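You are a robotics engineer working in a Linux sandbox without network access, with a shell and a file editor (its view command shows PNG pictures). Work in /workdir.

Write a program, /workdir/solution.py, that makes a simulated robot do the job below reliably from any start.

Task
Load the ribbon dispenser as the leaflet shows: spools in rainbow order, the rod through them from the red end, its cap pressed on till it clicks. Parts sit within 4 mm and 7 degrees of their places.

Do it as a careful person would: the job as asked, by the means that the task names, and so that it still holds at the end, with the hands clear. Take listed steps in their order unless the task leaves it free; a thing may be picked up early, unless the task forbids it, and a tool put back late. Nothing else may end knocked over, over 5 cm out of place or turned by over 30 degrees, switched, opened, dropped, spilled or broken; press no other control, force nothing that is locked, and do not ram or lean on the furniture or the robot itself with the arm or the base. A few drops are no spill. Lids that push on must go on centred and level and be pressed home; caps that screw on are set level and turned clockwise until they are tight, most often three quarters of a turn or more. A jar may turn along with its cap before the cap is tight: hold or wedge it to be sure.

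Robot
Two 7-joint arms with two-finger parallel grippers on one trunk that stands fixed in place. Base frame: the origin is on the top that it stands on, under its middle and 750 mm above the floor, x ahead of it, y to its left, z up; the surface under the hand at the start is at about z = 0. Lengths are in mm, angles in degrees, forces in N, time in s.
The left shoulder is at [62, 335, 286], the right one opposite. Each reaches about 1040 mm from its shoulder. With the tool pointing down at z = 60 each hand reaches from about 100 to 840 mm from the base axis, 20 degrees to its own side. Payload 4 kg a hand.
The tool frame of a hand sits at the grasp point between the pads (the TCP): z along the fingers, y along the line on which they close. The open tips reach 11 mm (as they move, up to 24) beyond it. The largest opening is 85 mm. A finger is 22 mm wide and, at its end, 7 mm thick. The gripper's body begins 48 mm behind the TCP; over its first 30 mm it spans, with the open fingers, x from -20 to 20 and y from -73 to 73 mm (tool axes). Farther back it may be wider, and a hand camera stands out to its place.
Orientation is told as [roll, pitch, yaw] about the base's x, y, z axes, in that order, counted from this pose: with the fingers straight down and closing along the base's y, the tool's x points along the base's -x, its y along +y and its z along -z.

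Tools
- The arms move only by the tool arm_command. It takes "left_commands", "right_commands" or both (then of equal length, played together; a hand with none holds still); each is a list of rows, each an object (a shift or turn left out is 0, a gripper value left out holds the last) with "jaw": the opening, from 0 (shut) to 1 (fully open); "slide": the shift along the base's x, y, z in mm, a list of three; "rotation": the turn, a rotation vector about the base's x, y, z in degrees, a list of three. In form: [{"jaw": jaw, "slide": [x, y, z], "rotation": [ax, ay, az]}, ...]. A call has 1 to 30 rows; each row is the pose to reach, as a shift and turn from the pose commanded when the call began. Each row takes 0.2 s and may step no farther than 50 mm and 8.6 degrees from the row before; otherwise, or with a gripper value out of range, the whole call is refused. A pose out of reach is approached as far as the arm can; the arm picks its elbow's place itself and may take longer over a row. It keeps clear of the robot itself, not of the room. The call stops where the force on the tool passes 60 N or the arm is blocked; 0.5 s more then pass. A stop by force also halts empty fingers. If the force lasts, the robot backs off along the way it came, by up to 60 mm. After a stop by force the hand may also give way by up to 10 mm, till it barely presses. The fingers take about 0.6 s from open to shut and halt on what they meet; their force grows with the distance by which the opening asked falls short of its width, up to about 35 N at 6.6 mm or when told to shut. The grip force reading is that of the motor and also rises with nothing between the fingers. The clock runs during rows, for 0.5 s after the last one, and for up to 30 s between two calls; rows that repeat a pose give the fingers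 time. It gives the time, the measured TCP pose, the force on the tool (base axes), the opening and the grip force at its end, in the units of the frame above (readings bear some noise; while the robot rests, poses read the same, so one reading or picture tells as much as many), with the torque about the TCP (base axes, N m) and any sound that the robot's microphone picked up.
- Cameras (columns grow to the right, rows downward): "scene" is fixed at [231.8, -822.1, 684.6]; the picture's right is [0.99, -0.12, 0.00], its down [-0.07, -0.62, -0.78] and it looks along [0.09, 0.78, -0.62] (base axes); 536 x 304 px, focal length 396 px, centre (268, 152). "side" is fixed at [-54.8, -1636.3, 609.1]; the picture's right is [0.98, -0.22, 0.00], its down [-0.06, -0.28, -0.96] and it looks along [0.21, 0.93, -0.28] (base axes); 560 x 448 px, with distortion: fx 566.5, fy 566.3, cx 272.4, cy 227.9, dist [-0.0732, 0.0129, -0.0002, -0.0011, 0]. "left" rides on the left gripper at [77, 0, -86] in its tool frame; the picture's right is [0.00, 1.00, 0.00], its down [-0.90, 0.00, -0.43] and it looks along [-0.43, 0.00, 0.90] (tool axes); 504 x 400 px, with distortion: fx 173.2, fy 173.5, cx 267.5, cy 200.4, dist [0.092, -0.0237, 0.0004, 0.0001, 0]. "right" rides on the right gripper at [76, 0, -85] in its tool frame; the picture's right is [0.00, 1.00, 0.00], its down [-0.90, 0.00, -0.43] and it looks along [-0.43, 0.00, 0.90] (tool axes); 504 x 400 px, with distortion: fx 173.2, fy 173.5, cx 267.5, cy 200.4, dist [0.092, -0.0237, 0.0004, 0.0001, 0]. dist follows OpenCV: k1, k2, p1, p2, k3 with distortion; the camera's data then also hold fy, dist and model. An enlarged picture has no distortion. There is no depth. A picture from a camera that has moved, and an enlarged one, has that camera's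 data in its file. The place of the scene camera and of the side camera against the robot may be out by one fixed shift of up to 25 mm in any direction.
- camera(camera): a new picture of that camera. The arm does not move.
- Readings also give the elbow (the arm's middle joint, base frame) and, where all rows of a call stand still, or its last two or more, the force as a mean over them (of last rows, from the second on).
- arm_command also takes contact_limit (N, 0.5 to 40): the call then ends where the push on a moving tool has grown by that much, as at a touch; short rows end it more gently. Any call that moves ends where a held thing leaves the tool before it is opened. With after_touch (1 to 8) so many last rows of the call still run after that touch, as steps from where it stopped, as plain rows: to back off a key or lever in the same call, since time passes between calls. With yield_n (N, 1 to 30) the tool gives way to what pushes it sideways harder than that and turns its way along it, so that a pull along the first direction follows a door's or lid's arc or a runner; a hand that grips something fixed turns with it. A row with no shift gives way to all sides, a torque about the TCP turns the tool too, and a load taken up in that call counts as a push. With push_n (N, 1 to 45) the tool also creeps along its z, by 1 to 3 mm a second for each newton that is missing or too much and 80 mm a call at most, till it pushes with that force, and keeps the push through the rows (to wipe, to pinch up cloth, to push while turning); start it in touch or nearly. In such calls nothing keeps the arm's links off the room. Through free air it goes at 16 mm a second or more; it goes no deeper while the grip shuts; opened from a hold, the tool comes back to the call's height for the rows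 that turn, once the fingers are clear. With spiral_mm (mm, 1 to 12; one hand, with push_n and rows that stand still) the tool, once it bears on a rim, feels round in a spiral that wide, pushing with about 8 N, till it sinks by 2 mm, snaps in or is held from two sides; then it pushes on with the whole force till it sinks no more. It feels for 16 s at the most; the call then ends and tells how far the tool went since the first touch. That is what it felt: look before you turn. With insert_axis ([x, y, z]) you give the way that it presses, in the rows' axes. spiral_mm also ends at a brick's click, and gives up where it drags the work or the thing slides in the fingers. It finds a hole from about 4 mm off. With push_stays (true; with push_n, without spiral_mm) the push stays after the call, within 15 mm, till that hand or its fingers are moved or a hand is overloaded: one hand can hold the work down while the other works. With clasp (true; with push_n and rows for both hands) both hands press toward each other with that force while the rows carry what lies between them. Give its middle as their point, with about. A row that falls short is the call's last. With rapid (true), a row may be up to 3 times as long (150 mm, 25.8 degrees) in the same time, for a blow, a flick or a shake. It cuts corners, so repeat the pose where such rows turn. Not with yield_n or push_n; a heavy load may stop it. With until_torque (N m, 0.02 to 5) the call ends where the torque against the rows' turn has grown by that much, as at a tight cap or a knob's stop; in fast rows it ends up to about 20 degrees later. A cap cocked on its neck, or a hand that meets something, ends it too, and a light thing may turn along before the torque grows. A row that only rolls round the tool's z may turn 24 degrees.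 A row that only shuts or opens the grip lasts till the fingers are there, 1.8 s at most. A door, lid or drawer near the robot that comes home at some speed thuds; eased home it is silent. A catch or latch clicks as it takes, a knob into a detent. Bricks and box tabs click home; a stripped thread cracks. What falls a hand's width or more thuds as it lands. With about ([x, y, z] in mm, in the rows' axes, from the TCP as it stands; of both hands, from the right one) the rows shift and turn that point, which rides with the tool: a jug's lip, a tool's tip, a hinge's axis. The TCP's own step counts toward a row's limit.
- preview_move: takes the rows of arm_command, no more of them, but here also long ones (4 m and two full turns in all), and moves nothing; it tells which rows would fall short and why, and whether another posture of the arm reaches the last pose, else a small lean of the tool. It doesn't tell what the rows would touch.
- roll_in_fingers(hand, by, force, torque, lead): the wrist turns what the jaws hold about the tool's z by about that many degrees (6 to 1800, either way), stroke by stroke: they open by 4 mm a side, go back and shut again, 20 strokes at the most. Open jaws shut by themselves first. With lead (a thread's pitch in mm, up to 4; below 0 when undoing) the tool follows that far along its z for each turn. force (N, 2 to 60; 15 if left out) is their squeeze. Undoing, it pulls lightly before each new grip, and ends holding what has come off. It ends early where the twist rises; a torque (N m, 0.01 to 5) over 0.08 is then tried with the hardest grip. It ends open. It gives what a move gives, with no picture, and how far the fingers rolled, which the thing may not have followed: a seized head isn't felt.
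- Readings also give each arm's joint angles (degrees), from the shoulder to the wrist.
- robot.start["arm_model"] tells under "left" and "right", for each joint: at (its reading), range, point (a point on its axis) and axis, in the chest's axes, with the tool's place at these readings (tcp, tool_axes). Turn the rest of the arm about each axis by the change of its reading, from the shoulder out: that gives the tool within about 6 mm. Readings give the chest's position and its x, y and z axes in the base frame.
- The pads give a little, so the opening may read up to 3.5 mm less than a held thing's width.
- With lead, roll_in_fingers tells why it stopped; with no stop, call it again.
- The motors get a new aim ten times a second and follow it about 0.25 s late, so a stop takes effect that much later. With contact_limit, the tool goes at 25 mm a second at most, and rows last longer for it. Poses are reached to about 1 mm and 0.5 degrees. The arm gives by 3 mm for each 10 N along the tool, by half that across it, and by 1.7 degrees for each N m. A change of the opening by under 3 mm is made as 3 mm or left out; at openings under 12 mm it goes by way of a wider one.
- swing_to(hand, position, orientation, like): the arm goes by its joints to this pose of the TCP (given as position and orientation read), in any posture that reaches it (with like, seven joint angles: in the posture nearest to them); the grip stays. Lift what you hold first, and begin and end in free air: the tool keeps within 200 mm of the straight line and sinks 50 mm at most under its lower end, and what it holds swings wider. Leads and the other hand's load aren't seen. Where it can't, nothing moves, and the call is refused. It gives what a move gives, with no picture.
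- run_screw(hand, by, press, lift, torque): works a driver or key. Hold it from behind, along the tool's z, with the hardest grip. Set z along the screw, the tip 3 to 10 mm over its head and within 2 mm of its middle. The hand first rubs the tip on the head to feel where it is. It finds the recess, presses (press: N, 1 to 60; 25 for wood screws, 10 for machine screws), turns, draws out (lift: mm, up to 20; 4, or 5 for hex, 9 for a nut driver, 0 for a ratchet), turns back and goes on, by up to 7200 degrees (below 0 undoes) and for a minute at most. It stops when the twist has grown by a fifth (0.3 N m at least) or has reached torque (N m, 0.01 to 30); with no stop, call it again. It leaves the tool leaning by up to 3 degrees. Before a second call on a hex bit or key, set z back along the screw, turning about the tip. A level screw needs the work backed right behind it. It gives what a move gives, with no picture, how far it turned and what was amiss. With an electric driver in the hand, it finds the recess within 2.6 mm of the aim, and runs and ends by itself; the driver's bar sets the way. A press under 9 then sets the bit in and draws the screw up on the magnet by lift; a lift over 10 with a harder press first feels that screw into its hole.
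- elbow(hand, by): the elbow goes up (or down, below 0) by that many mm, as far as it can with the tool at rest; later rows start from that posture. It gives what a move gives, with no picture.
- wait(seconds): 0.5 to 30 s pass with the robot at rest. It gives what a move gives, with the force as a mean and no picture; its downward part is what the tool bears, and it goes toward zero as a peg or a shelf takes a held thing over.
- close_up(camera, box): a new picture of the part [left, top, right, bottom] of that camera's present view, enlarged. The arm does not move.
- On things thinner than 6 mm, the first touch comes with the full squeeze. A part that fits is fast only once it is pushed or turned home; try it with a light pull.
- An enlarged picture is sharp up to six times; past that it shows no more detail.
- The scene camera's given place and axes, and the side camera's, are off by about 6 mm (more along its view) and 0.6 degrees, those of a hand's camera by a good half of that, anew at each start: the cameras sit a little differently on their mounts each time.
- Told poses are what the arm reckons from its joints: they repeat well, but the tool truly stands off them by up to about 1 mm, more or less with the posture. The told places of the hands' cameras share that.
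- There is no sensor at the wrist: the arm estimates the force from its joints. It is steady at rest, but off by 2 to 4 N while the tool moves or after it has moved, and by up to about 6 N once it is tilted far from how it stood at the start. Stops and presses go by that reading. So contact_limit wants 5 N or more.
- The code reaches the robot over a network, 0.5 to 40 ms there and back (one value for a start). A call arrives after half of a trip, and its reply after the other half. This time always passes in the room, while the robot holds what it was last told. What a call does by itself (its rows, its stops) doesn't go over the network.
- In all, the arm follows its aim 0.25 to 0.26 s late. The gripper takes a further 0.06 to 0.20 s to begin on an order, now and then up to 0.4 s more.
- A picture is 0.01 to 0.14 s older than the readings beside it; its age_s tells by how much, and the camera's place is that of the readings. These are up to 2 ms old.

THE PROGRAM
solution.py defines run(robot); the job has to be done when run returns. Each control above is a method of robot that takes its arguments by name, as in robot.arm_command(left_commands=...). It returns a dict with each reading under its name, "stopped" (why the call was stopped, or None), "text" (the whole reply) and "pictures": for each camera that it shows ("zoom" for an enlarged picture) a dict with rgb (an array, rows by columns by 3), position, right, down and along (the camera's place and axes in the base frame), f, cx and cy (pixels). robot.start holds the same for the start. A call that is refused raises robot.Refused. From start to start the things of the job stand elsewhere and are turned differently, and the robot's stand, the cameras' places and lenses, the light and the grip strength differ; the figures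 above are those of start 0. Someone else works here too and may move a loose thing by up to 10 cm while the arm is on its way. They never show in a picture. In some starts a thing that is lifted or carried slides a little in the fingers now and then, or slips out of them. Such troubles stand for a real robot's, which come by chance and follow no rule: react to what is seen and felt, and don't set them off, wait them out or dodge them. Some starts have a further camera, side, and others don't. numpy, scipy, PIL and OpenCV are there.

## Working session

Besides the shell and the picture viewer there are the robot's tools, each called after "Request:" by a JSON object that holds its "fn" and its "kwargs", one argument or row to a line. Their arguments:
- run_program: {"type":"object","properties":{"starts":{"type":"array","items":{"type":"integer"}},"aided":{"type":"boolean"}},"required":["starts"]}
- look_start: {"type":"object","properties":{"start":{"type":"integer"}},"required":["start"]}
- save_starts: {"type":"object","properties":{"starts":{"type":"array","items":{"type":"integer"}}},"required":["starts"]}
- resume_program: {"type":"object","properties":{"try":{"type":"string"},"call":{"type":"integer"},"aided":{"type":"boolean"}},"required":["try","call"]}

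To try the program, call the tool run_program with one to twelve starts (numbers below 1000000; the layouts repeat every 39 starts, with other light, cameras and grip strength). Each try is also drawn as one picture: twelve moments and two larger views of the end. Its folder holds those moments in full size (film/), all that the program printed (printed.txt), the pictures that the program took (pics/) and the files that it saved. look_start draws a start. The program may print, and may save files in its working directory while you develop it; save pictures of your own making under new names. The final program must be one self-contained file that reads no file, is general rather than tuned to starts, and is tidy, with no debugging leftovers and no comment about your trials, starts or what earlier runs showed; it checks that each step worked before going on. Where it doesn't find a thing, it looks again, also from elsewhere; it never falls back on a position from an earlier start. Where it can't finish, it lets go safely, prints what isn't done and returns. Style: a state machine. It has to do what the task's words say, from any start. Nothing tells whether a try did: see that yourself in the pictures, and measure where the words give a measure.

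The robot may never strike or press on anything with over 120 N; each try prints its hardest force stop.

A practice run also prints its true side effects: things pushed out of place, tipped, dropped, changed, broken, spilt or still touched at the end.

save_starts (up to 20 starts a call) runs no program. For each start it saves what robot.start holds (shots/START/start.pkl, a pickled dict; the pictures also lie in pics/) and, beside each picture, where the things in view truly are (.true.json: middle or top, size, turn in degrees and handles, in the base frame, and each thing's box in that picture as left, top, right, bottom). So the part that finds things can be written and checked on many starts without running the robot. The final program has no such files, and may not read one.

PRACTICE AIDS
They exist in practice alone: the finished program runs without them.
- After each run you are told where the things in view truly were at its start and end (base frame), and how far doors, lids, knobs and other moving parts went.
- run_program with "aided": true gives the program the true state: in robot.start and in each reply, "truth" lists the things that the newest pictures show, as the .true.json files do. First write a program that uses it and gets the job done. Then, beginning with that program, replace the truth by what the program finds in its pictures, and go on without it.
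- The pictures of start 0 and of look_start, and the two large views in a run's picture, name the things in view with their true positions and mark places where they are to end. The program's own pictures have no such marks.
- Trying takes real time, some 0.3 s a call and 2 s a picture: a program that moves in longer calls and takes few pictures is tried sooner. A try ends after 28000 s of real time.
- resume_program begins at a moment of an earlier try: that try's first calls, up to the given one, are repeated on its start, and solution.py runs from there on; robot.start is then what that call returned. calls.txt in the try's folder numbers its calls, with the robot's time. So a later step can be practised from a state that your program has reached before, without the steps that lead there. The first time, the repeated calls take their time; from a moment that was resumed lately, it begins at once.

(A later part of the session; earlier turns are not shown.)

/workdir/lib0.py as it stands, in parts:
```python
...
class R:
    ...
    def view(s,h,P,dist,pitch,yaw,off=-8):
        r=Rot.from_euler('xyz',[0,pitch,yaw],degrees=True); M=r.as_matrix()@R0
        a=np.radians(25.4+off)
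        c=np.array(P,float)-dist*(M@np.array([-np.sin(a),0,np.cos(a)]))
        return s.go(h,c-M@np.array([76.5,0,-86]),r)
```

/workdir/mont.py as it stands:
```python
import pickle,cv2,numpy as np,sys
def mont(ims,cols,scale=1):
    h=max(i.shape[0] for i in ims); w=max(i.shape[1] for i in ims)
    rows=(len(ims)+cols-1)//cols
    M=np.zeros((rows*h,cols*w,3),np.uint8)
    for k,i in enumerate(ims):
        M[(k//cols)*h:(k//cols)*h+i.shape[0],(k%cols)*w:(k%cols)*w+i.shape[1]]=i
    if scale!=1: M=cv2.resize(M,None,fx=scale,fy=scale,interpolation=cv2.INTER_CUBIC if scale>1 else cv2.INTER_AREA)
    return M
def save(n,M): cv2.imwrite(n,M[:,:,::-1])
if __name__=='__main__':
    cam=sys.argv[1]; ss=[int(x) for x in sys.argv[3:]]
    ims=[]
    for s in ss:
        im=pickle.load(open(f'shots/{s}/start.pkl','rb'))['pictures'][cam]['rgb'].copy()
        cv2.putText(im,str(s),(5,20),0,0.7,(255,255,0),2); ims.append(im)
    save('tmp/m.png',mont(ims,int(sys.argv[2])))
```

View /workdir/tmp/m.png

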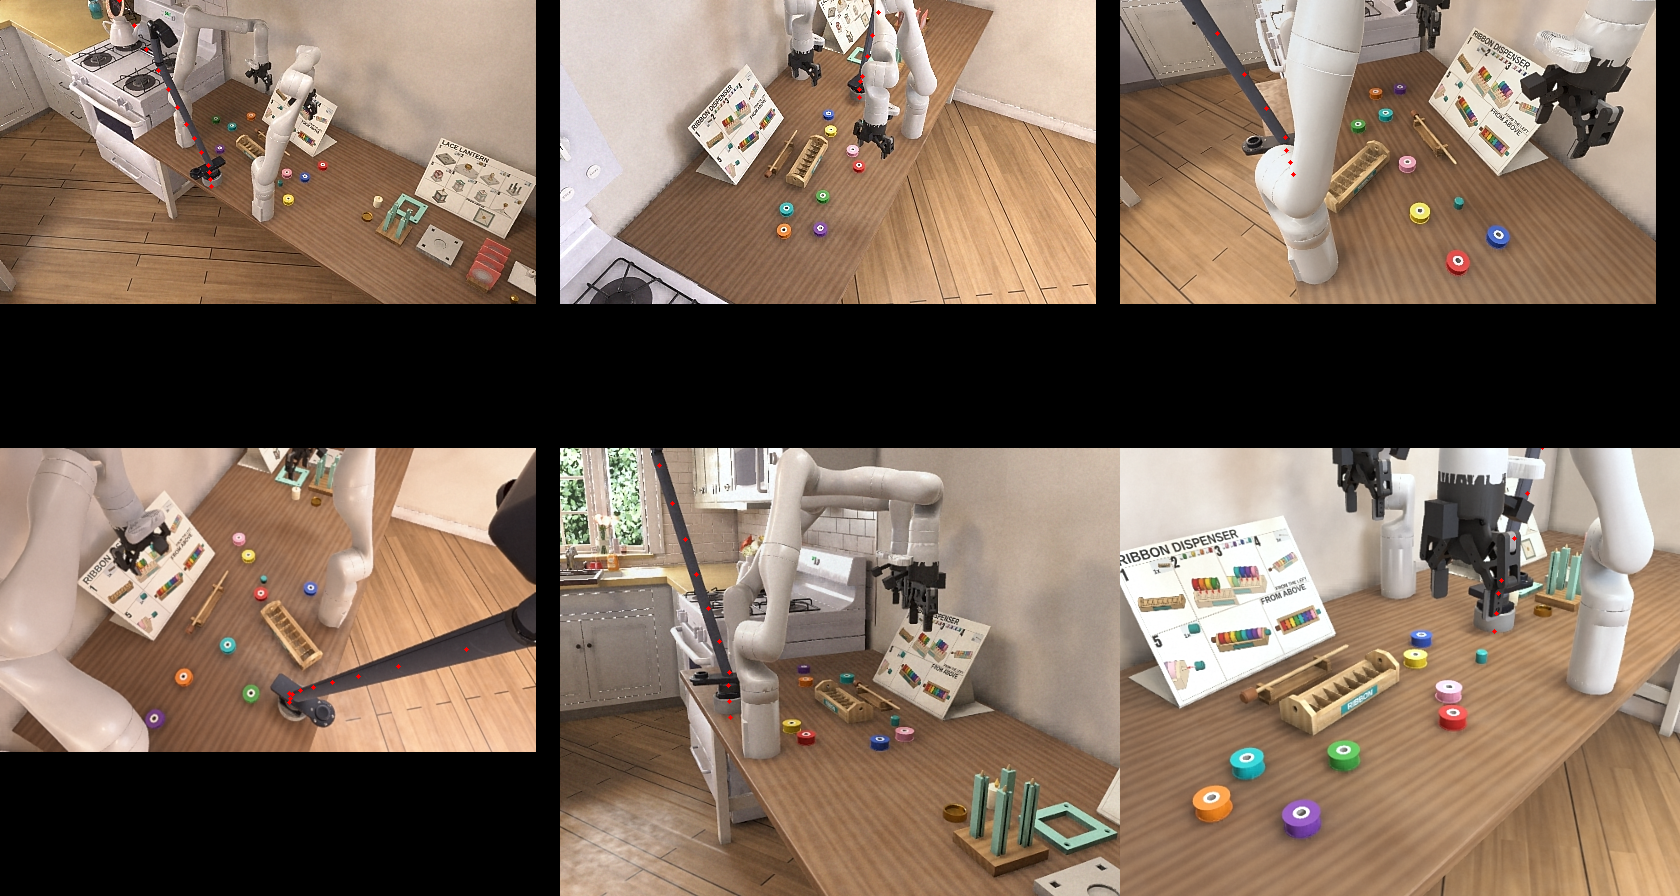

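```bash
cd /workdir; cat > dev.py <<'E'
import json,pickle,glob,numpy as np,cv2
from mont import mont,save
np.set_printoptions(precision=2,suppress=True,linewidth=170)
def start(s): return pickle.load(open(f'shots/{s}/start.pkl','rb'))
def truth(s):
    th={}
    for f in glob.glob(f'shots/{s}/pics/*.true.json'):
        for t in json.load(open(f))['things']: th[t['name'].replace(' spool','')]=t
    if 'rod rest' not in th:
        r=th['wooden rod']; a=np.radians(th['leaflet']['yaw']); th['rod rest']=dict(centre=list(np.array(r['centre'])-15*np.array([np.cos(a),np.sin(a),0])),yaw=th['leaflet']['yaw'])
    return th
COL='red orange yellow green teal blue purple pink'.split()
E
cat > t1.py <<'E'
from dev import *
def proj(p,P):
    d=np.atleast_2d(P)-p['position']; z=d@p['along']; x=d@p['right']/z; y=d@p['down']/z
    if 'dist' in p:
        k=p['dist']; r=x*x+y*y; g=1+k[0]*r+k[1]*r*r; x,y=x*g,y*g; z=np.where(r<3,z,-1)
    return np.stack([p['cx']+p['f']*x,p['cy']+p['f']*y],1),z
def samp(p,P):
    uv,z=proj(p,P); h,w=p['rgb'].shape[:2]; ok=(z>0)&(uv[:,0]>0)&(uv[:,0]<w-1)&(uv[:,1]>0)&(uv[:,1]<(h-1 if w!=504 else 225))
    uv=np.round(uv[ok]).astype(int); return p['rgb'][uv[:,1],uv[:,0]].astype(float)
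ch=lambda c: np.array([np.log((c[0]+8)/(c[1]+8)),np.log((c[2]+8)/(c[1]+8)),np.log(c.max()+8)])
S={}
for s in range(39):
    st=start(s); T=truth(s)
    for cam,p in st['pictures'].items():
        if cam=='side': continue
        g=np.mgrid[150:500:10,-400:400:10].reshape(2,-1).T; c=samp(p,np.c_[g,np.zeros(len(g))])
        c=c[(c[:,0]>1.15*c[:,1])&(c[:,1]>1.15*c[:,2])]
        t=ch(np.median(c,0)); k='hand' if cam!='scene' else cam; S.setdefault((k,'table'),[]).append(t)
        if cam=='scene': continue
        a=np.linspace(0,6.28,16); ring=np.c_[np.cos(a),np.sin(a),0*a]
        for n in COL:
            for nm,r in ((n,18),('ring',8.7)):
                c=samp(p,np.array(T[n]['centre'])+[0,0,11]+ring*r)
                if len(c)==16 and np.linalg.norm(p['position']-T[n]['centre'])<520: S.setdefault((k,nm),[]).append(ch(np.median(c,0))-t)
        y=np.radians(T['ribbon dispenser']['yaw']); u=np.array([np.cos(y),np.sin(y),0]); v=np.array([-u[1],u[0],0])
        c=samp(p,[np.array(T['ribbon dispenser']['centre'])+u*x+v*yy+[0,0,4] for x in range(-100,100,10) for yy in(-32,32)])
        if len(c)>20: S.setdefault((k,'disp'),[]).append(ch(np.median(c,0))-t)
        y=np.radians(T['leaflet']['yaw']); u=np.array([np.cos(y),np.sin(y),0]); v=np.array([-u[1],u[0],0])
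        for nm,P in [('knob',[np.array(T['wooden rod']['centre'])-u*x for x in(122,127,132)]),('rod',[np.array(T['wooden rod']['centre'])-u*x for x in range(-100,100,20)]),('cap',[np.array(T['end cap']['centre'])+[0,0,z] for z in(4,8,10)]),('paper',[np.array(T['leaflet']['centre'])+u*x-v*90+[0,0,-120] for x in range(-200,200,20)])]:
            c=samp(p,P)
            if len(c)>2: S.setdefault((k,nm),[]).append(ch(np.median(c,0))-t)
for k,v in S.items(): print(k,len(v),np.percentile(v,5,0),np.median(v,0),np.percentile(v,95,0))
E
python3 t1.py; python3 mont.py left 4 1 5 12 18 19 24 27 33
```

```text
('scene', 'table') 39 [ 0.26 -0.33  4.8 ] [ 0.31 -0.29  4.96] [ 0.35 -0.21  5.16]
('hand', 'table') 78 [ 0.23 -0.35  4.86] [ 0.29 -0.28  5.04] [ 0.34 -0.23  5.2 ]
('hand', 'blue') 32 [-0.58  0.66  0.17] [-0.49  0.78  0.31] [-0.33  0.87  0.54]
('hand', 'ring') 223 [-0.85 -0.33  0.15] [-0.23  0.25  0.43] [0.29 0.74 0.63]
('hand', 'pink') 42 [-0.21  0.3   0.3 ] [-0.08  0.35  0.49] [0.07 0.39 0.67]
('hand', 'disp') 48 [-0.19 -0.08  0.27] [-0.09 -0.03  0.43] [-0.05  0.04  0.55]
('hand', 'rod') 71 [-0.12 -0.12 -0.05] [-0.07 -0.03  0.3 ] [0.02 0.02 0.52]
('hand', 'cap') 54 [-1.19  0.19 -0.06] [-1.05  0.24  0.22] [-0.72  0.28  0.45]
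('hand', 'paper') 74 [-0.29  0.19  0.29] [-0.23  0.22  0.48] [-0.2   0.25  0.63]
('hand', 'teal') 21 [-1.51  0.22  0.15] [-1.33  0.24  0.27] [-1.08  0.26  0.39]
('hand', 'knob') 40 [ 0.03 -0.12  0.03] [ 0.09 -0.02  0.16] [0.17 0.03 0.24]
('hand', 'red') 36 [0.4  0.16 0.31] [0.61 0.21 0.44] [0.8  0.26 0.56]
('hand', 'yellow') 34 [-0.31 -0.57  0.4 ] [-0.25 -0.3   0.51] [-0.2  -0.06  0.65]
('hand', 'green') 17 [-0.93 -0.46 -0.07] [-0.85 -0.42  0.18] [-0.63 -0.32  0.22]
('hand', 'orange') 20 [ 0.15 -0.66  0.41] [ 0.22 -0.54  0.5 ] [ 0.31 -0.35  0.62]
('hand', 'purple') 12 [ 0.16  0.86 -0.06] [0.22 0.91 0.13] [0.25 0.95 0.31]
```

View /workdir/tmp/m.png

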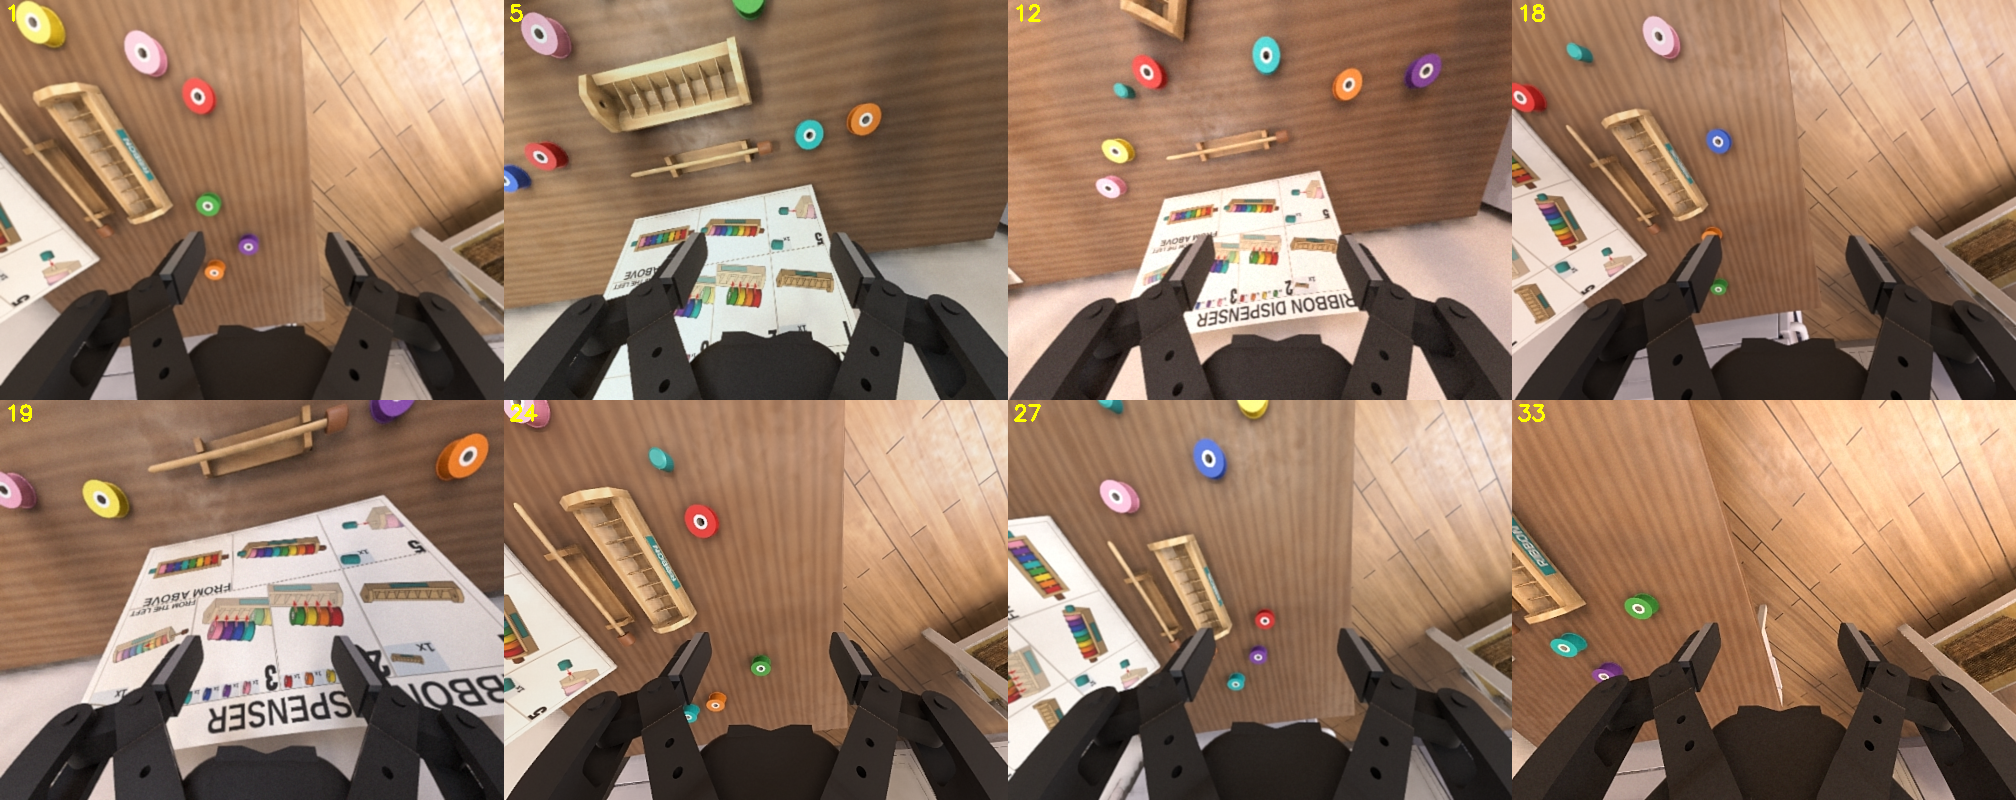

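```bash
cd /workdir; df -h . | tail -1; mkdir -p src; cat > src/a_shapes.py <<'E'
"""Loads the ribbon dispenser: eight spools in rainbow order, the rod, then its cap.

The hand cameras find and measure every part by fitting its outline. A planner with
a model of both arms picks the grasps, postures and paths. Job is the state machine.
Lengths are in mm, angles in degrees, poses are 4 x 4 matrices in the base frame.
"""
from collections import Counter, namedtuple
from functools import cached_property, lru_cache
from itertools import product

import cv2
import numpy as np
from scipy.optimize import least_squares
from scipy.sparse.csgraph import dijkstra
from scipy.spatial import ConvexHull
from scipy.spatial.transform import Rotation

RAINBOW = ("red", "orange", "yellow", "green", "teal", "blue", "purple", "pink")
X, Y, Z = np.eye(3)


class Setback(Exception):
    """A step did not work out; the state machine looks again and retries."""


# ------------------------------------------------------------------ geometry

def unit(vectors):
    return vectors / np.maximum(np.linalg.norm(vectors, axis=-1, keepdims=True), 1e-9)


def turn(degrees):
    """The rotation matrix of a rotation vector."""
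    return Rotation.from_rotvec(degrees, degrees=True).as_matrix()


def make_pose(position=(0, 0, 0), rotation=np.eye(3)):
    pose = np.eye(4)
    pose[:3, :3], pose[:3, 3] = rotation, position
    return pose


def aimed(position, axis, hint=X):
    """A pose whose z lies along the axis and whose x is as near the hint as can be."""
    z = unit(np.asarray(axis, float))
    side = np.cross(z, hint)
    y = unit(side if np.linalg.norm(side) > 1e-3 else np.cross(z, np.roll(hint, 1)))
    return make_pose(position, np.column_stack([np.cross(y, z), y, z]))


def shifted(pose, by):
    moved = np.array(pose)
    moved[..., :3, 3] += by
    return moved


def placed(pose, points):
    """Points of a frame, or of a stack of frames, told in the outer frame."""
    return np.asarray(points) @ np.swapaxes(pose[..., :3, :3], -1, -2) + pose[..., None, :3, 3]


def local(pose, points):
    return (np.asarray(points) - pose[:3, 3]) @ pose[:3, :3]


def difference(start, end):
    """The shift and the rotation vector that lead from one pose to another."""
    rotation = Rotation.from_matrix(end[:3, :3] @ start[:3, :3].T)
    return end[:3, 3] - start[:3, 3], rotation.as_rotvec(degrees=True)


def distance(a, b):
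    return float(np.linalg.norm(a[:3, 3] - b[:3, 3]))


def angle(a, b):
    return float(np.degrees(np.arccos(np.clip(unit(a) @ unit(b), -1, 1))))


def circle(radius, z, count=16):
    t = np.linspace(0, 2 * np.pi, count, endpoint=False)
    return np.column_stack([radius * np.cos(t), radius * np.sin(t), np.full(count, z)])


def lattice(xs, ys, zs):
    return np.array(list(product(xs, ys, zs)), float)


def balls(centres, radius):
    centres = np.atleast_2d(centres)
    return np.column_stack([centres, np.full(len(centres), radius)])


def stroke(start, end, spacing=4.0):
    """Points along a straight edge, each followed by the edge's direction."""
    start, end = np.asarray(start, float), np.asarray(end, float)
    count = max(2, int(np.linalg.norm(end - start) / spacing))
    points = start + np.outer((np.arange(count) + 0.5) / count, end - start)
    return np.hstack([points, np.tile(unit(end - start), (count, 1))])


def hoop(radius, z, count):
    """Points along a circular edge, each followed by the edge's direction."""
    points = circle(radius, z, count)
    return np.hstack([points, unit(np.cross(Z, points))])


# -------------------------------------------------------------------- shapes

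class Shape:
    """Convex pieces, sharp edges, round sides (r0, z0, r1, z1) and a filling of balls."""

    def __init__(self, pieces, edges=(), barrels=(), filling=None):
        self.corners = np.vstack(pieces)
        self.planes = [np.unique(ConvexHull(piece).equations.round(4), axis=0) for piece in pieces]
        self.edges, self.barrels, self.filling = list(edges), barrels, filling

    def outline(self, eye):
        """The edges and the silhouette lines for an eye given in the shape's frame."""
        lines = list(self.edges)
        heading, away = np.arctan2(eye[1], eye[0]), np.hypot(eye[0], eye[1])
        for r0, z0, r1, z1 in self.barrels:
            grazing = (r0 + (r1 - r0) * (eye[2] - z0) / (z1 - z0)) / max(away, 1e-6)
            if abs(grazing) < 0.95:
                for t in heading + np.arccos(grazing) * np.array([-1, 1]):
                    out = np.array([np.cos(t), np.sin(t), 0])
                    lines.append(stroke(out * r0 + Z * z0, out * r1 + Z * z1,
                                        np.clip(abs(z1 - z0) / 10, 0.7, 4)))
        return np.vstack(lines)


def drum(*rims):
    return np.vstack([circle(radius, z, 24) for radius, z in rims])


SPOOL_RADIUS, SPOOL_HALF = 25.0, 11.0
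SPOOL = Shape([drum((25, -11), (25, 11))],
              [hoop(radius, z, count) for z in (-11, 11)
               for radius, count in ((25, 48), (11, 32), (6.5, 16))],
              filling=np.vstack([balls(circle(15, z, 8), 11) for z in (-2, 2)]))

# The cap's z points from its opening to its closed top.
CAP_RADIUS, CAP_HALF = 12.0, 12.5
CAP = Shape([drum((12, -12.5), (12, 9.5), (9, 12.5))],
            [hoop(9, 12.5, 32), hoop(12, 9.5, 32), hoop(12, -12.5, 32)],
            [(12, -12.5, 12, 9.5)], balls([[0, 0, -3], [0, 0, 3]], 14))

# The rod's origin is the middle of its knob and its z points to its tip.
KNOB_HALF, ROD_TIP, ROD_REST_HEIGHT = 13.5, 268.5, 28.0
ROD = Shape([drum((9, -13.5), (12, -10.5), (12, 12), (10.5, 13.5)),
             drum((4, 13.5), (4, 263.5), (1.5, ROD_TIP))],
            [hoop(9, -13.5, 20), hoop(10.5, 13.5, 20), hoop(1.5, ROD_TIP, 10)],
            [(12, -10.5, 12, 12), (4, 14, 4, 263.5), (4, 263.5, 1.5, ROD_TIP)],
            np.vstack([balls([0, 0, 0], 15), balls(lattice([0], [0], range(20, 269, 8)), 5)]))
ROD_REST = Shape([lattice((-20, 20), (-20, 20), (25, 200)) - (0, 0, 0)])

# The dispenser's x runs from the red end to the pink end; its label faces -y.
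END_OUTSIDE, END_INSIDE, SLOT_PITCH = 120.5, 108.5, 27.5
HOLE_HEIGHT, SEAT_HEIGHT, WALL_HEIGHT = 40.0, 39.0, 32.5
SLOTS = np.clip((np.arange(8) - 3.5) * SLOT_PITCH, -95.7, 95.7)


def dispenser_shape():
    gable = [(-40, 0), (-40, 38.5), (-14, 57.5), (14, 57.5), (40, 38.5), (40, 0)]
    pieces = [lattice((-END_INSIDE, END_INSIDE), (-39, 39), (0, WALL_HEIGHT))]
    edges = [stroke((x, -25, WALL_HEIGHT), (x, 25, WALL_HEIGHT))
             for x in np.arange(-3, 4) * SLOT_PITCH]
    for side in (-1, 1):
        faces = side * END_INSIDE, side * END_OUTSIDE
        pieces.append(np.array([(x, y, z) for x in faces for y, z in gable], float))
        for x in faces:
            edges += [stroke((x, *a), (x, *b), 2.5) for a, b in zip(gable[1:4], gable[2:5])]
            edges.append(hoop(6.25, x, 16)[:, [2, 0, 1, 5, 3, 4]] + (0, 0, HOLE_HEIGHT, 0, 0, 0))
        edges += [stroke((faces[1], *gable[a]), (faces[1], *gable[b]))
                  for a, b in ((0, 1), (4, 5), (5, 0))]
        edges += [stroke((-END_INSIDE, side * y, z), (END_INSIDE, side * y, z), 6)
                  for y, z in ((25.5, WALL_HEIGHT), (39, WALL_HEIGHT), (39, 0))]
    filling = np.vstack([balls(lattice(np.linspace(-105, 105, 9), (-24, 24), (18,)), 20),
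                         balls(lattice(np.linspace(-100, 100, 9), (0,), (40,)), 27)])
    return Shape(pieces, edges, filling=filling)


DISPENSER = dispenser_shape()

# The leaflet's origin is the middle of its lower edge; it leans back along y.
LEAFLET_HALF, LEAFLET_LEAN, LEAFLET_DEPTH, LEAFLET_HEIGHT = 210, 134, 193, 265
LEAFLET = Shape(
    [np.vstack([lattice((-LEAFLET_HALF, LEAFLET_HALF), (0, LEAFLET_DEPTH), (0,)),
                lattice((-LEAFLET_HALF, LEAFLET_HALF), (LEAFLET_LEAN, LEAFLET_DEPTH),
                        (LEAFLET_HEIGHT,))])],
    [stroke((-LEAFLET_HALF, 0, 0), (LEAFLET_HALF, 0, 0), 8)]
    + [stroke((x, 0, 0), (x, LEAFLET_LEAN, LEAFLET_HEIGHT), 8)
       for x in (-LEAFLET_HALF, LEAFLET_HALF)])

SHAPES = {"dispenser": DISPENSER, "rod": ROD, "rod rest": ROD_REST, "cap": CAP,
          "leaflet": LEAFLET, **dict.fromkeys(RAINBOW, SPOOL)}


class Thing:
    def __init__(self, name, pose):
        self.name, self.shape, self.pose = name, SHAPES[name], pose

    @property
    def position(self):
        return self.pose[:3, 3]

    @property
    def axis(self):
        return self.pose[:3, 2]

    def distances(self, points):
        """A lower bound of each point's distance from the thing, below zero inside it."""
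        points = local(self.pose, points)
        return np.min([(points @ planes[:, :3].T + planes[:, 3]).max(axis=-1)
                       for planes in self.shape.planes], axis=0)

    def hides(self, eye, points, skin=0.4):
        """Which points the thing covers from the eye; its outermost skin does not count."""
        eye, points = local(self.pose, eye), local(self.pose, points)
        hidden = np.zeros(len(points), bool)
        for planes in self.shape.planes:
            height = points @ planes[:, :3].T + planes[:, 3] + skin
            rate = (eye - points) @ planes[:, :3].T
            crossing = -height / np.where(np.abs(rate) < 1e-9, 1e-9, rate)
            enters = np.where(rate < 0, crossing, 0).max(axis=1)
            leaves = np.where(rate >= 0, crossing, 1).min(axis=1)
            hidden |= np.maximum(enters, 0) < np.minimum(leaves, 1)
        return hidden


E
cat > src/b_picture.py <<'E'
# ------------------------------------------------------------------ pictures

# A colour is told by its chroma (log red/green, log blue/green): the hue, how far
# the hue may stray, the least and greatest strength, and the least brightness.
Colour = namedtuple("Colour", "hue spread weakest strongest darkest")
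COLOURS = {"red": Colour(-8, 17, 0.5, 9, -0.9), "orange": Colour(-55, 13, 0.65, 9, 0.1),
           "yellow": Colour(-86, 13, 0.25, 9, -0.1), "green": Colour(-128, 24, 0.35, 9, -1.2),
           "teal": Colour(182, 22, 0.35, 9, -1.2), "blue": Colour(112, 28, 0.28, 9, -1.2),
           "purple": Colour(50, 20, 0.5, 9, -1.2), "pink": Colour(10, 28, 0.12, 0.55, -0.3)}
TABLE_CHROMA = np.array([0.29, -0.28])


class Lens:
    """What is learnt about one camera: its colour cast and how it sits off its told pose."""

    def __init__(self):
        self.cast, self.table_brightness, self.offset = np.zeros(2), 5.0, np.zeros(6)


class Picture:
    """One picture with its camera's geometry and the robot's balls at that moment."""

    def __init__(self, data, lens, robot_balls):
        self.rgb, self.lens, self.robot_balls = np.asarray(data["rgb"]), lens, robot_balls
        self.size = np.array(self.rgb.shape[1::-1])
        self.focal = np.array([data["f"], data.get("fy", data["f"])], float)
        self.centre = np.array([data["cx"], data["cy"]], float)
        self.bend = np.array(data.get("dist", np.zeros(5)), float)
        axes = np.column_stack([data["right"], data["down"], data["along"]])
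        self.told = make_pose(data["position"], Rotation.from_matrix(axes).as_matrix())
        self.correction = np.eye(4)

    def pose(self, offset=None):
        offset = self.lens.offset if offset is None else offset
        return self.correction @ self.told @ make_pose(offset[:3], turn(offset[3:]))

    @property
    def eye(self):
        return self.pose()[:3, 3]

    def project(self, points, offset=None):
        """Pixels of points; those behind the camera or far out of view go off the picture."""
        seen = local(self.pose(offset), points)
        x, y = (seen[..., i] / np.maximum(seen[..., 2], 1e-6) for i in (0, 1))
        square = np.minimum(x * x + y * y, 3.5)
        k1, k2, p1, p2, k3 = self.bend
        gain = 1 + square * (k1 + square * (k2 + square * k3))
        x, y = np.clip(x, -9, 9), np.clip(y, -9, 9)
        bent = np.stack([x * gain + 2 * p1 * x * y + p2 * (square + 2 * x * x),
                         y * gain + 2 * p2 * x * y + p1 * (square + 2 * y * y)], axis=-1)
        return np.where(seen[..., 2:] > 1, bent * self.focal + self.centre - 0.5, -1e4)

    def rays(self, pixels):
        bent = (np.atleast_2d(pixels) + 0.5 - self.centre) / self.focal
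        flat = cv2.undistortPoints(bent[:, None], np.eye(3), self.bend)[:, 0]
        return unit(np.column_stack([flat, np.ones(len(flat))])) @ self.pose()[:3, :3].T

    def on_level(self, pixels, height):
        rays = self.rays(pixels)
        return self.eye + rays * (height - self.eye[2]) / np.minimum(rays[:, 2:], -1e-3)

    def scale(self, point):
        """Pixels per mm at a point."""
        return self.focal[0] / max(local(self.pose(), point)[2], 30.0)

    @cached_property
    def robot_range(self):
        """For every fourth pixel, how far away the robot is, where it is in view."""
        columns, rows = np.meshgrid(*(np.arange(1.5, n + 2, 4) for n in self.size))
        rays = self.rays(np.column_stack([columns.ravel(), rows.ravel()])).astype(np.float32)
        centres, radii = self.robot_balls[:, :3] - self.eye, self.robot_balls[:, 3]
        away = np.linalg.norm(centres, axis=1)
        apart = away > radii + 25
        along = rays @ centres[apart].T.astype(np.float32)
        hit = along > np.sqrt(away[apart] ** 2 - (radii[apart] + 1.5) ** 2)
        ranges = np.where(hit, along, 1e6).min(axis=1).reshape(rows.shape)
        return cv2.erode(ranges.astype(np.float32), np.ones((3, 3)))

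    def in_frame(self, pixels, border=2):
        return np.all((pixels >= border) & (pixels < self.size - 1 - border), axis=-1)

    def shows(self, points, things=()):
        """Which points lie in view, covered neither by the robot nor by the things."""
        pixels = self.project(points)
        seen = self.in_frame(pixels)
        cells = (pixels[seen] // 4).astype(int)
        seen[seen] = (self.robot_range[cells[:, 1], cells[:, 0]]
                      > np.linalg.norm(points[seen] - self.eye, axis=1))
        for thing in things:
            seen[seen] = ~thing.hides(self.eye, points[seen])
        return seen

    @cached_property
    def logs(self):
        return np.log(cv2.GaussianBlur(self.rgb.astype(np.float32), (0, 0), 0.7) + 8)

    @cached_property
    def tones(self):
        """Per pixel: the two chroma values, and the brightness against the table's."""
        chroma = self.logs[..., ::2] - self.logs[..., 1:2] - self.lens.cast
        brightness = self.logs.max(axis=2) - self.lens.table_brightness
        return np.dstack([chroma, brightness]).astype(np.float32)

    @cached_property
    def shades(self):
        """The picture in which edges are measured."""
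        return np.sqrt(cv2.GaussianBlur(self.rgb.astype(np.float32), (0, 0), 0.7) + 8)

    @cached_property
    def edge_field(self):
        """Per pixel, the direction of the edge as a doubled angle, scaled by its clarity."""
        gx, gy = (cv2.Sobel(self.shades, cv2.CV_32F, *order) / 8 for order in ((1, 0), (0, 1)))
        xx, yy, xy = (gx * gx).sum(axis=2), (gy * gy).sum(axis=2), (gx * gy).sum(axis=2)
        return np.dstack([xx - yy, 2 * xy]) / (xx + yy + 0.3 ** 2)[..., None]

    def sample(self, image, points):
        return lookup(image, self.project(points))

    def balance(self):
        """Learns the lens's colour cast from the table in front of the robot."""
        spots = lattice(range(100, 600, 10), range(-450, 450, 10), (0,))
        logs = self.sample(self.logs, spots[self.shows(spots)])
        chroma = logs[:, ::2] - logs[:, 1:2]
        wood = np.linalg.norm(chroma - TABLE_CHROMA, axis=1) < 0.2
        if wood.sum() > 50:
            self.lens.cast = np.median(chroma[wood], axis=0) - TABLE_CHROMA
            self.lens.table_brightness = np.median(logs[wood].max(axis=1))


def lookup(image, pixels):
    """The image's values at pixels of any array shape, interpolated."""
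    flat = np.asarray(pixels, np.float32).reshape(-1, 2)
    padded = np.zeros((len(flat) // 512 + 1, 512, 2), np.float32)
    padded.reshape(-1, 2)[:len(flat)] = flat
    values = cv2.remap(image, padded, None, cv2.INTER_LINEAR, borderMode=cv2.BORDER_REPLICATE)
    return values.reshape(-1, *image.shape[2:])[:len(flat)].reshape(
        pixels.shape[:-1] + image.shape[2:])


def hue_and_strength(tones):
    return (np.degrees(np.arctan2(tones[..., 1], tones[..., 0])),
            np.hypot(tones[..., 0], tones[..., 1]))


def has_colour(tones, name, shaded=False):
    colour = COLOURS["teal" if name == "cap" else name]
    hue, strength = hue_and_strength(tones)
    match = ((np.abs((hue - colour.hue + 180) % 360 - 180) < colour.spread * (1.3 if shaded else 1))
             & (strength > colour.weakest))
    if shaded:
        return match
    return match & (strength < colour.strongest) & (tones[..., 2] > colour.darkest)


def is_wood(tones):
    hue, strength = hue_and_strength(tones)
    return (hue > -68) & (hue < -28) & (strength > 0.29) & (tones[..., 2] > -1.0)


# ----------------------------------------------------------- fitting outlines

Fit = namedtuple("Fit", "pose quality count")


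def moved_by(pose, twist):
    """The pose shifted and turned about its origin by a twist in base axes."""
    return make_pose(pose[:3, 3] + twist[:3], turn(twist[3:]) @ pose[:3, :3])


def freedoms(shifts=(), turns=()):
    """The twists by which a fit may vary a pose; their sizes are the expected errors."""
    return np.array([[*v, 0, 0, 0] for v in shifts] + [[0, 0, 0, *v] for v in turns], float)


def traced(picture, thing, twists, covers):
    """The thing's visible outline: pixels, edge normals and pixel motion per twist."""
    outline = thing.shape.outline(local(thing.pose, picture.eye))
    points, tangents = placed(thing.pose, outline[:, :3]), outline[:, 3:] @ thing.pose[:3, :3].T
    if covers is None:
        seen = picture.in_frame(picture.project(points)) & ~thing.hides(picture.eye, points)
    else:
        seen = picture.shows(points, [thing, *covers])
    points, tangents = points[seen], tangents[seen]
    pixels = picture.project(points)
    normals = unit(picture.project(points + 0.1 * tangents) - pixels)[:, ::-1] * (-1, 1)
    speeds = twists[:, None, :3] + np.cross(np.radians(twists[:, None, 3:]), points - thing.position)
    return pixels, normals, (picture.project(points + 0.01 * speeds) - pixels) / 0.01


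def best_twist(pictures, traces, freedom_count):
    """Searches, from coarse to fine, for the mix of twists that lays the outline on edges."""
    rng = np.random.default_rng(0)
    mixes = rng.uniform(-1, 1, (1200, freedom_count))
    mixes[0] = 0
    for spread in (0.14, 0.07, 0.035, 0.02):
        scores = np.zeros(len(mixes))
        for picture, (pixels, normals, motion) in zip(pictures, traces):
            if len(pixels):
                few = slice(None, None, len(pixels) // 200 + 1)
                blur = max(0.6, 0.6 * spread * np.linalg.norm(motion, axis=2).mean(axis=1).max())
                field = cv2.GaussianBlur(picture.edge_field, (0, 0), blur)
                nx, ny = normals[few].T
                found = lookup(field, pixels[few] + np.tensordot(mixes, motion[:, few], 1))
                scores += (found[..., 0] * (nx * nx - ny * ny) + found[..., 1] * 2 * nx * ny).sum(1)
        best = mixes[np.argsort(-scores)[:20]]
        mixes = np.vstack([best, np.repeat(best, 20, 0) + rng.normal(0, spread, (400, freedom_count))])
    return best[0]


def edge_offsets(picture, pixels, normals, reach):
    """How far along each normal the nearest clear edge lies, and how clear it is."""
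    steps = np.linspace(-2 * reach, 2 * reach, 33)
    line = pixels[:, None] + steps[:, None] * normals[:, None]
    profile = sum(lookup(picture.shades, line + k * normals[:, None, ::-1] * (-1, 1))
                  for k in (-1, 0, 1)) / 3
    slope = np.linalg.norm(np.gradient(profile, steps, axis=1), axis=2)
    slope = cv2.GaussianBlur(slope, (7, 1), 0.5 / (steps[1] - steps[0]))
    before, at, after = slope[:, :-2], slope[:, 1:-1], slope[:, 2:]
    clarity = np.where((at >= before) & (at > after), at ** 2 / (at ** 2 + 0.25 ** 2), 0)
    best = np.arange(len(pixels)), (clarity * np.sqrt(at)
                                    * np.exp(-(steps[1:-1] / reach) ** 2)).argmax(axis=1)
    vertex = (after - before)[best] / np.maximum(2 * (2 * at - before - after)[best], 1e-6)
    return steps[1:-1][best[1]] + np.clip(vertex, -1, 1) * (steps[1] - steps[0]), clarity[best]


def fit_outline(pictures, name, pose, twists, covers=(), search=True):
    """Fits a thing's outline to the pictures' edges.

    Covers are the things that may hide it; None means that it is in the camera's own
    fingers. The quality is the share of the outline that lies on a clear edge.
    """
    thing, total = Thing(name, pose), np.zeros(len(twists))
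    if search:
        traces = [traced(picture, thing, twists, covers) for picture in pictures]
        total = best_twist(pictures, traces, len(twists))
    for width in (1.6, 1.2, 0.9, 0.7, 0.7):
        thing.pose = moved_by(pose, total @ twists)
        rows, misses, weights = [], [], []
        for picture in pictures:
            pixels, normals, motion = traced(picture, thing, twists, covers)
            if len(pixels):
                reach = width * max(1.4, picture.scale(thing.position) * 0.8)
                offsets, clarity = edge_offsets(picture, pixels, normals, reach)
                rows.append((motion * normals).sum(axis=2).T / reach)
                misses.append(offsets / reach)
                weights.append(clarity)
        if sum(map(len, rows)) < 15:
            return Fit(pose, 0.0, 0)
        rows, misses, weights = np.vstack(rows), np.concatenate(misses), np.concatenate(weights)
        step = np.zeros(len(twists))
        for _ in range(4):
            trust = weights / (1 + ((misses - rows @ step) / 0.5) ** 2) ** 2
            step = np.linalg.solve((rows.T * trust) @ rows + np.eye(len(step)),
                                   (rows.T * trust) @ misses - total)
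        total = total + step
    on_edge = (weights > 0.3) & (np.abs(misses - rows @ step) < 1)
    return Fit(moved_by(pose, total @ twists), float(on_edge.mean()), len(misses))


E
cat > t2.py <<'E'
from dev import *
exec(open('src/a_shapes.py').read()+open('src/b_picture.py').read())
import time
def draw(pic,th,covers=(),k=2):
    im=cv2.resize(pic.rgb,None,fx=k,fy=k,interpolation=cv2.INTER_CUBIC)
    for t in th:
        for u in traced(pic,t,freedoms([X]),covers)[0]: cv2.circle(im,tuple(np.round(((u+.5)*k-.5)*8).astype(int)),8,(0,0,255),-1,shift=3)
    return im
if __name__=='__main__':
    L=pickle.load(open('runs/005_start23/log.pkl','rb')); lens=Lens(); lens.offset=np.array([-2.06,-1.2,2.83,.4,.21,.07])
    far=np.array([[0,0,5000,1.]])
    P=[Picture(l[3],lens,far) for l in L]
    ims=[]
    for i in range(13):
        t=time.time(); f=fit_outline([P[i]],'dispenser',make_pose([290,-4,0],turn([0,0,-87])),freedoms([12*X,12*Y,2*Z],[5*Z]))
        print(i,f.pose[:3,3],np.degrees(np.arctan2(f.pose[1,0],f.pose[0,0])).round(2),round(f.quality,2),f.count,round(time.time()-t,2))
        if i in(3,1,11,10): ims.append(draw(P[i],[Thing('dispenser',f.pose)]))
    save('tmp/m.png',mont(ims,2))
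    for i in (15,16):
        f=fit_outline([P[i]],'pink',make_pose([308,-215,11]),freedoms([6*X,6*Y,4*Z],[5*X,5*Y])); print(f.pose[:3,3],f.pose[:3,2],f.quality)
    for i in (17,18):
        f=fit_outline([P[i]],'cap',make_pose([238,-244,12.5]),freedoms([6*X,6*Y,4*Z],[5*X,5*Y])); print(f.pose[:3,3],f.pose[:3,2],f.quality)
    f=fit_outline([P[13],P[14],P[3]],'rod',aimed([399,131,28],-Y),freedoms([6*X,6*Y,4*Z],[2*X,2*Z])); print(f.pose[:3,3],f.pose[:3,2],f.quality)
E
python3 t2.py
```

```text
/dev/vda        252G  1.6G   80G   2% /
0 [282.52   2.51   1.75] -89.93 0.78 402 0.04
1 [282.18   2.55   0.95] -90.02 0.72 173 0.03
2 [282.61   3.27   3.51] -89.88 0.77 163 0.03
3 [282.36   2.63   1.58] -90.31 0.71 451 0.03
4 [280.     1.25   2.75] -91.21 0.81 157 0.03
5 [280.05   3.42   2.64] -88.51 0.85 154 0.03
6 [283.4    2.82   1.43] -89.95 0.79 454 0.03
7 [282.91   2.45   1.5 ] -90.03 0.78 168 0.03
8 [282.39   1.82   0.7 ] -89.88 0.82 167 0.03
9 [283.34   2.41   0.57] -89.76 0.72 158 0.03
10 [282.61   5.74   1.18] -89.69 0.75 283 0.03
11 [282.56   3.56   1.11] -90.01 0.7 176 0.03
12 [282.87   9.93   1.04] -89.7 0.65 372 0.03
[ 306.21 -217.89    6.17] [-0.03 -0.01  1.  ] 1.0
[ 308.17 -212.52    5.99] [0.01 0.01 1.  ] 0.9917355371900827
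[ 235.82 -246.44    7.1 ] [ 0.03 -0.    1.  ] 1.0
[ 238.33 -241.12    7.58] [0.01 0.   1.  ] 0.9795918367346939
[399.62 131.24  28.51] [-0. -1.  0.] 0.6883116883116883
```

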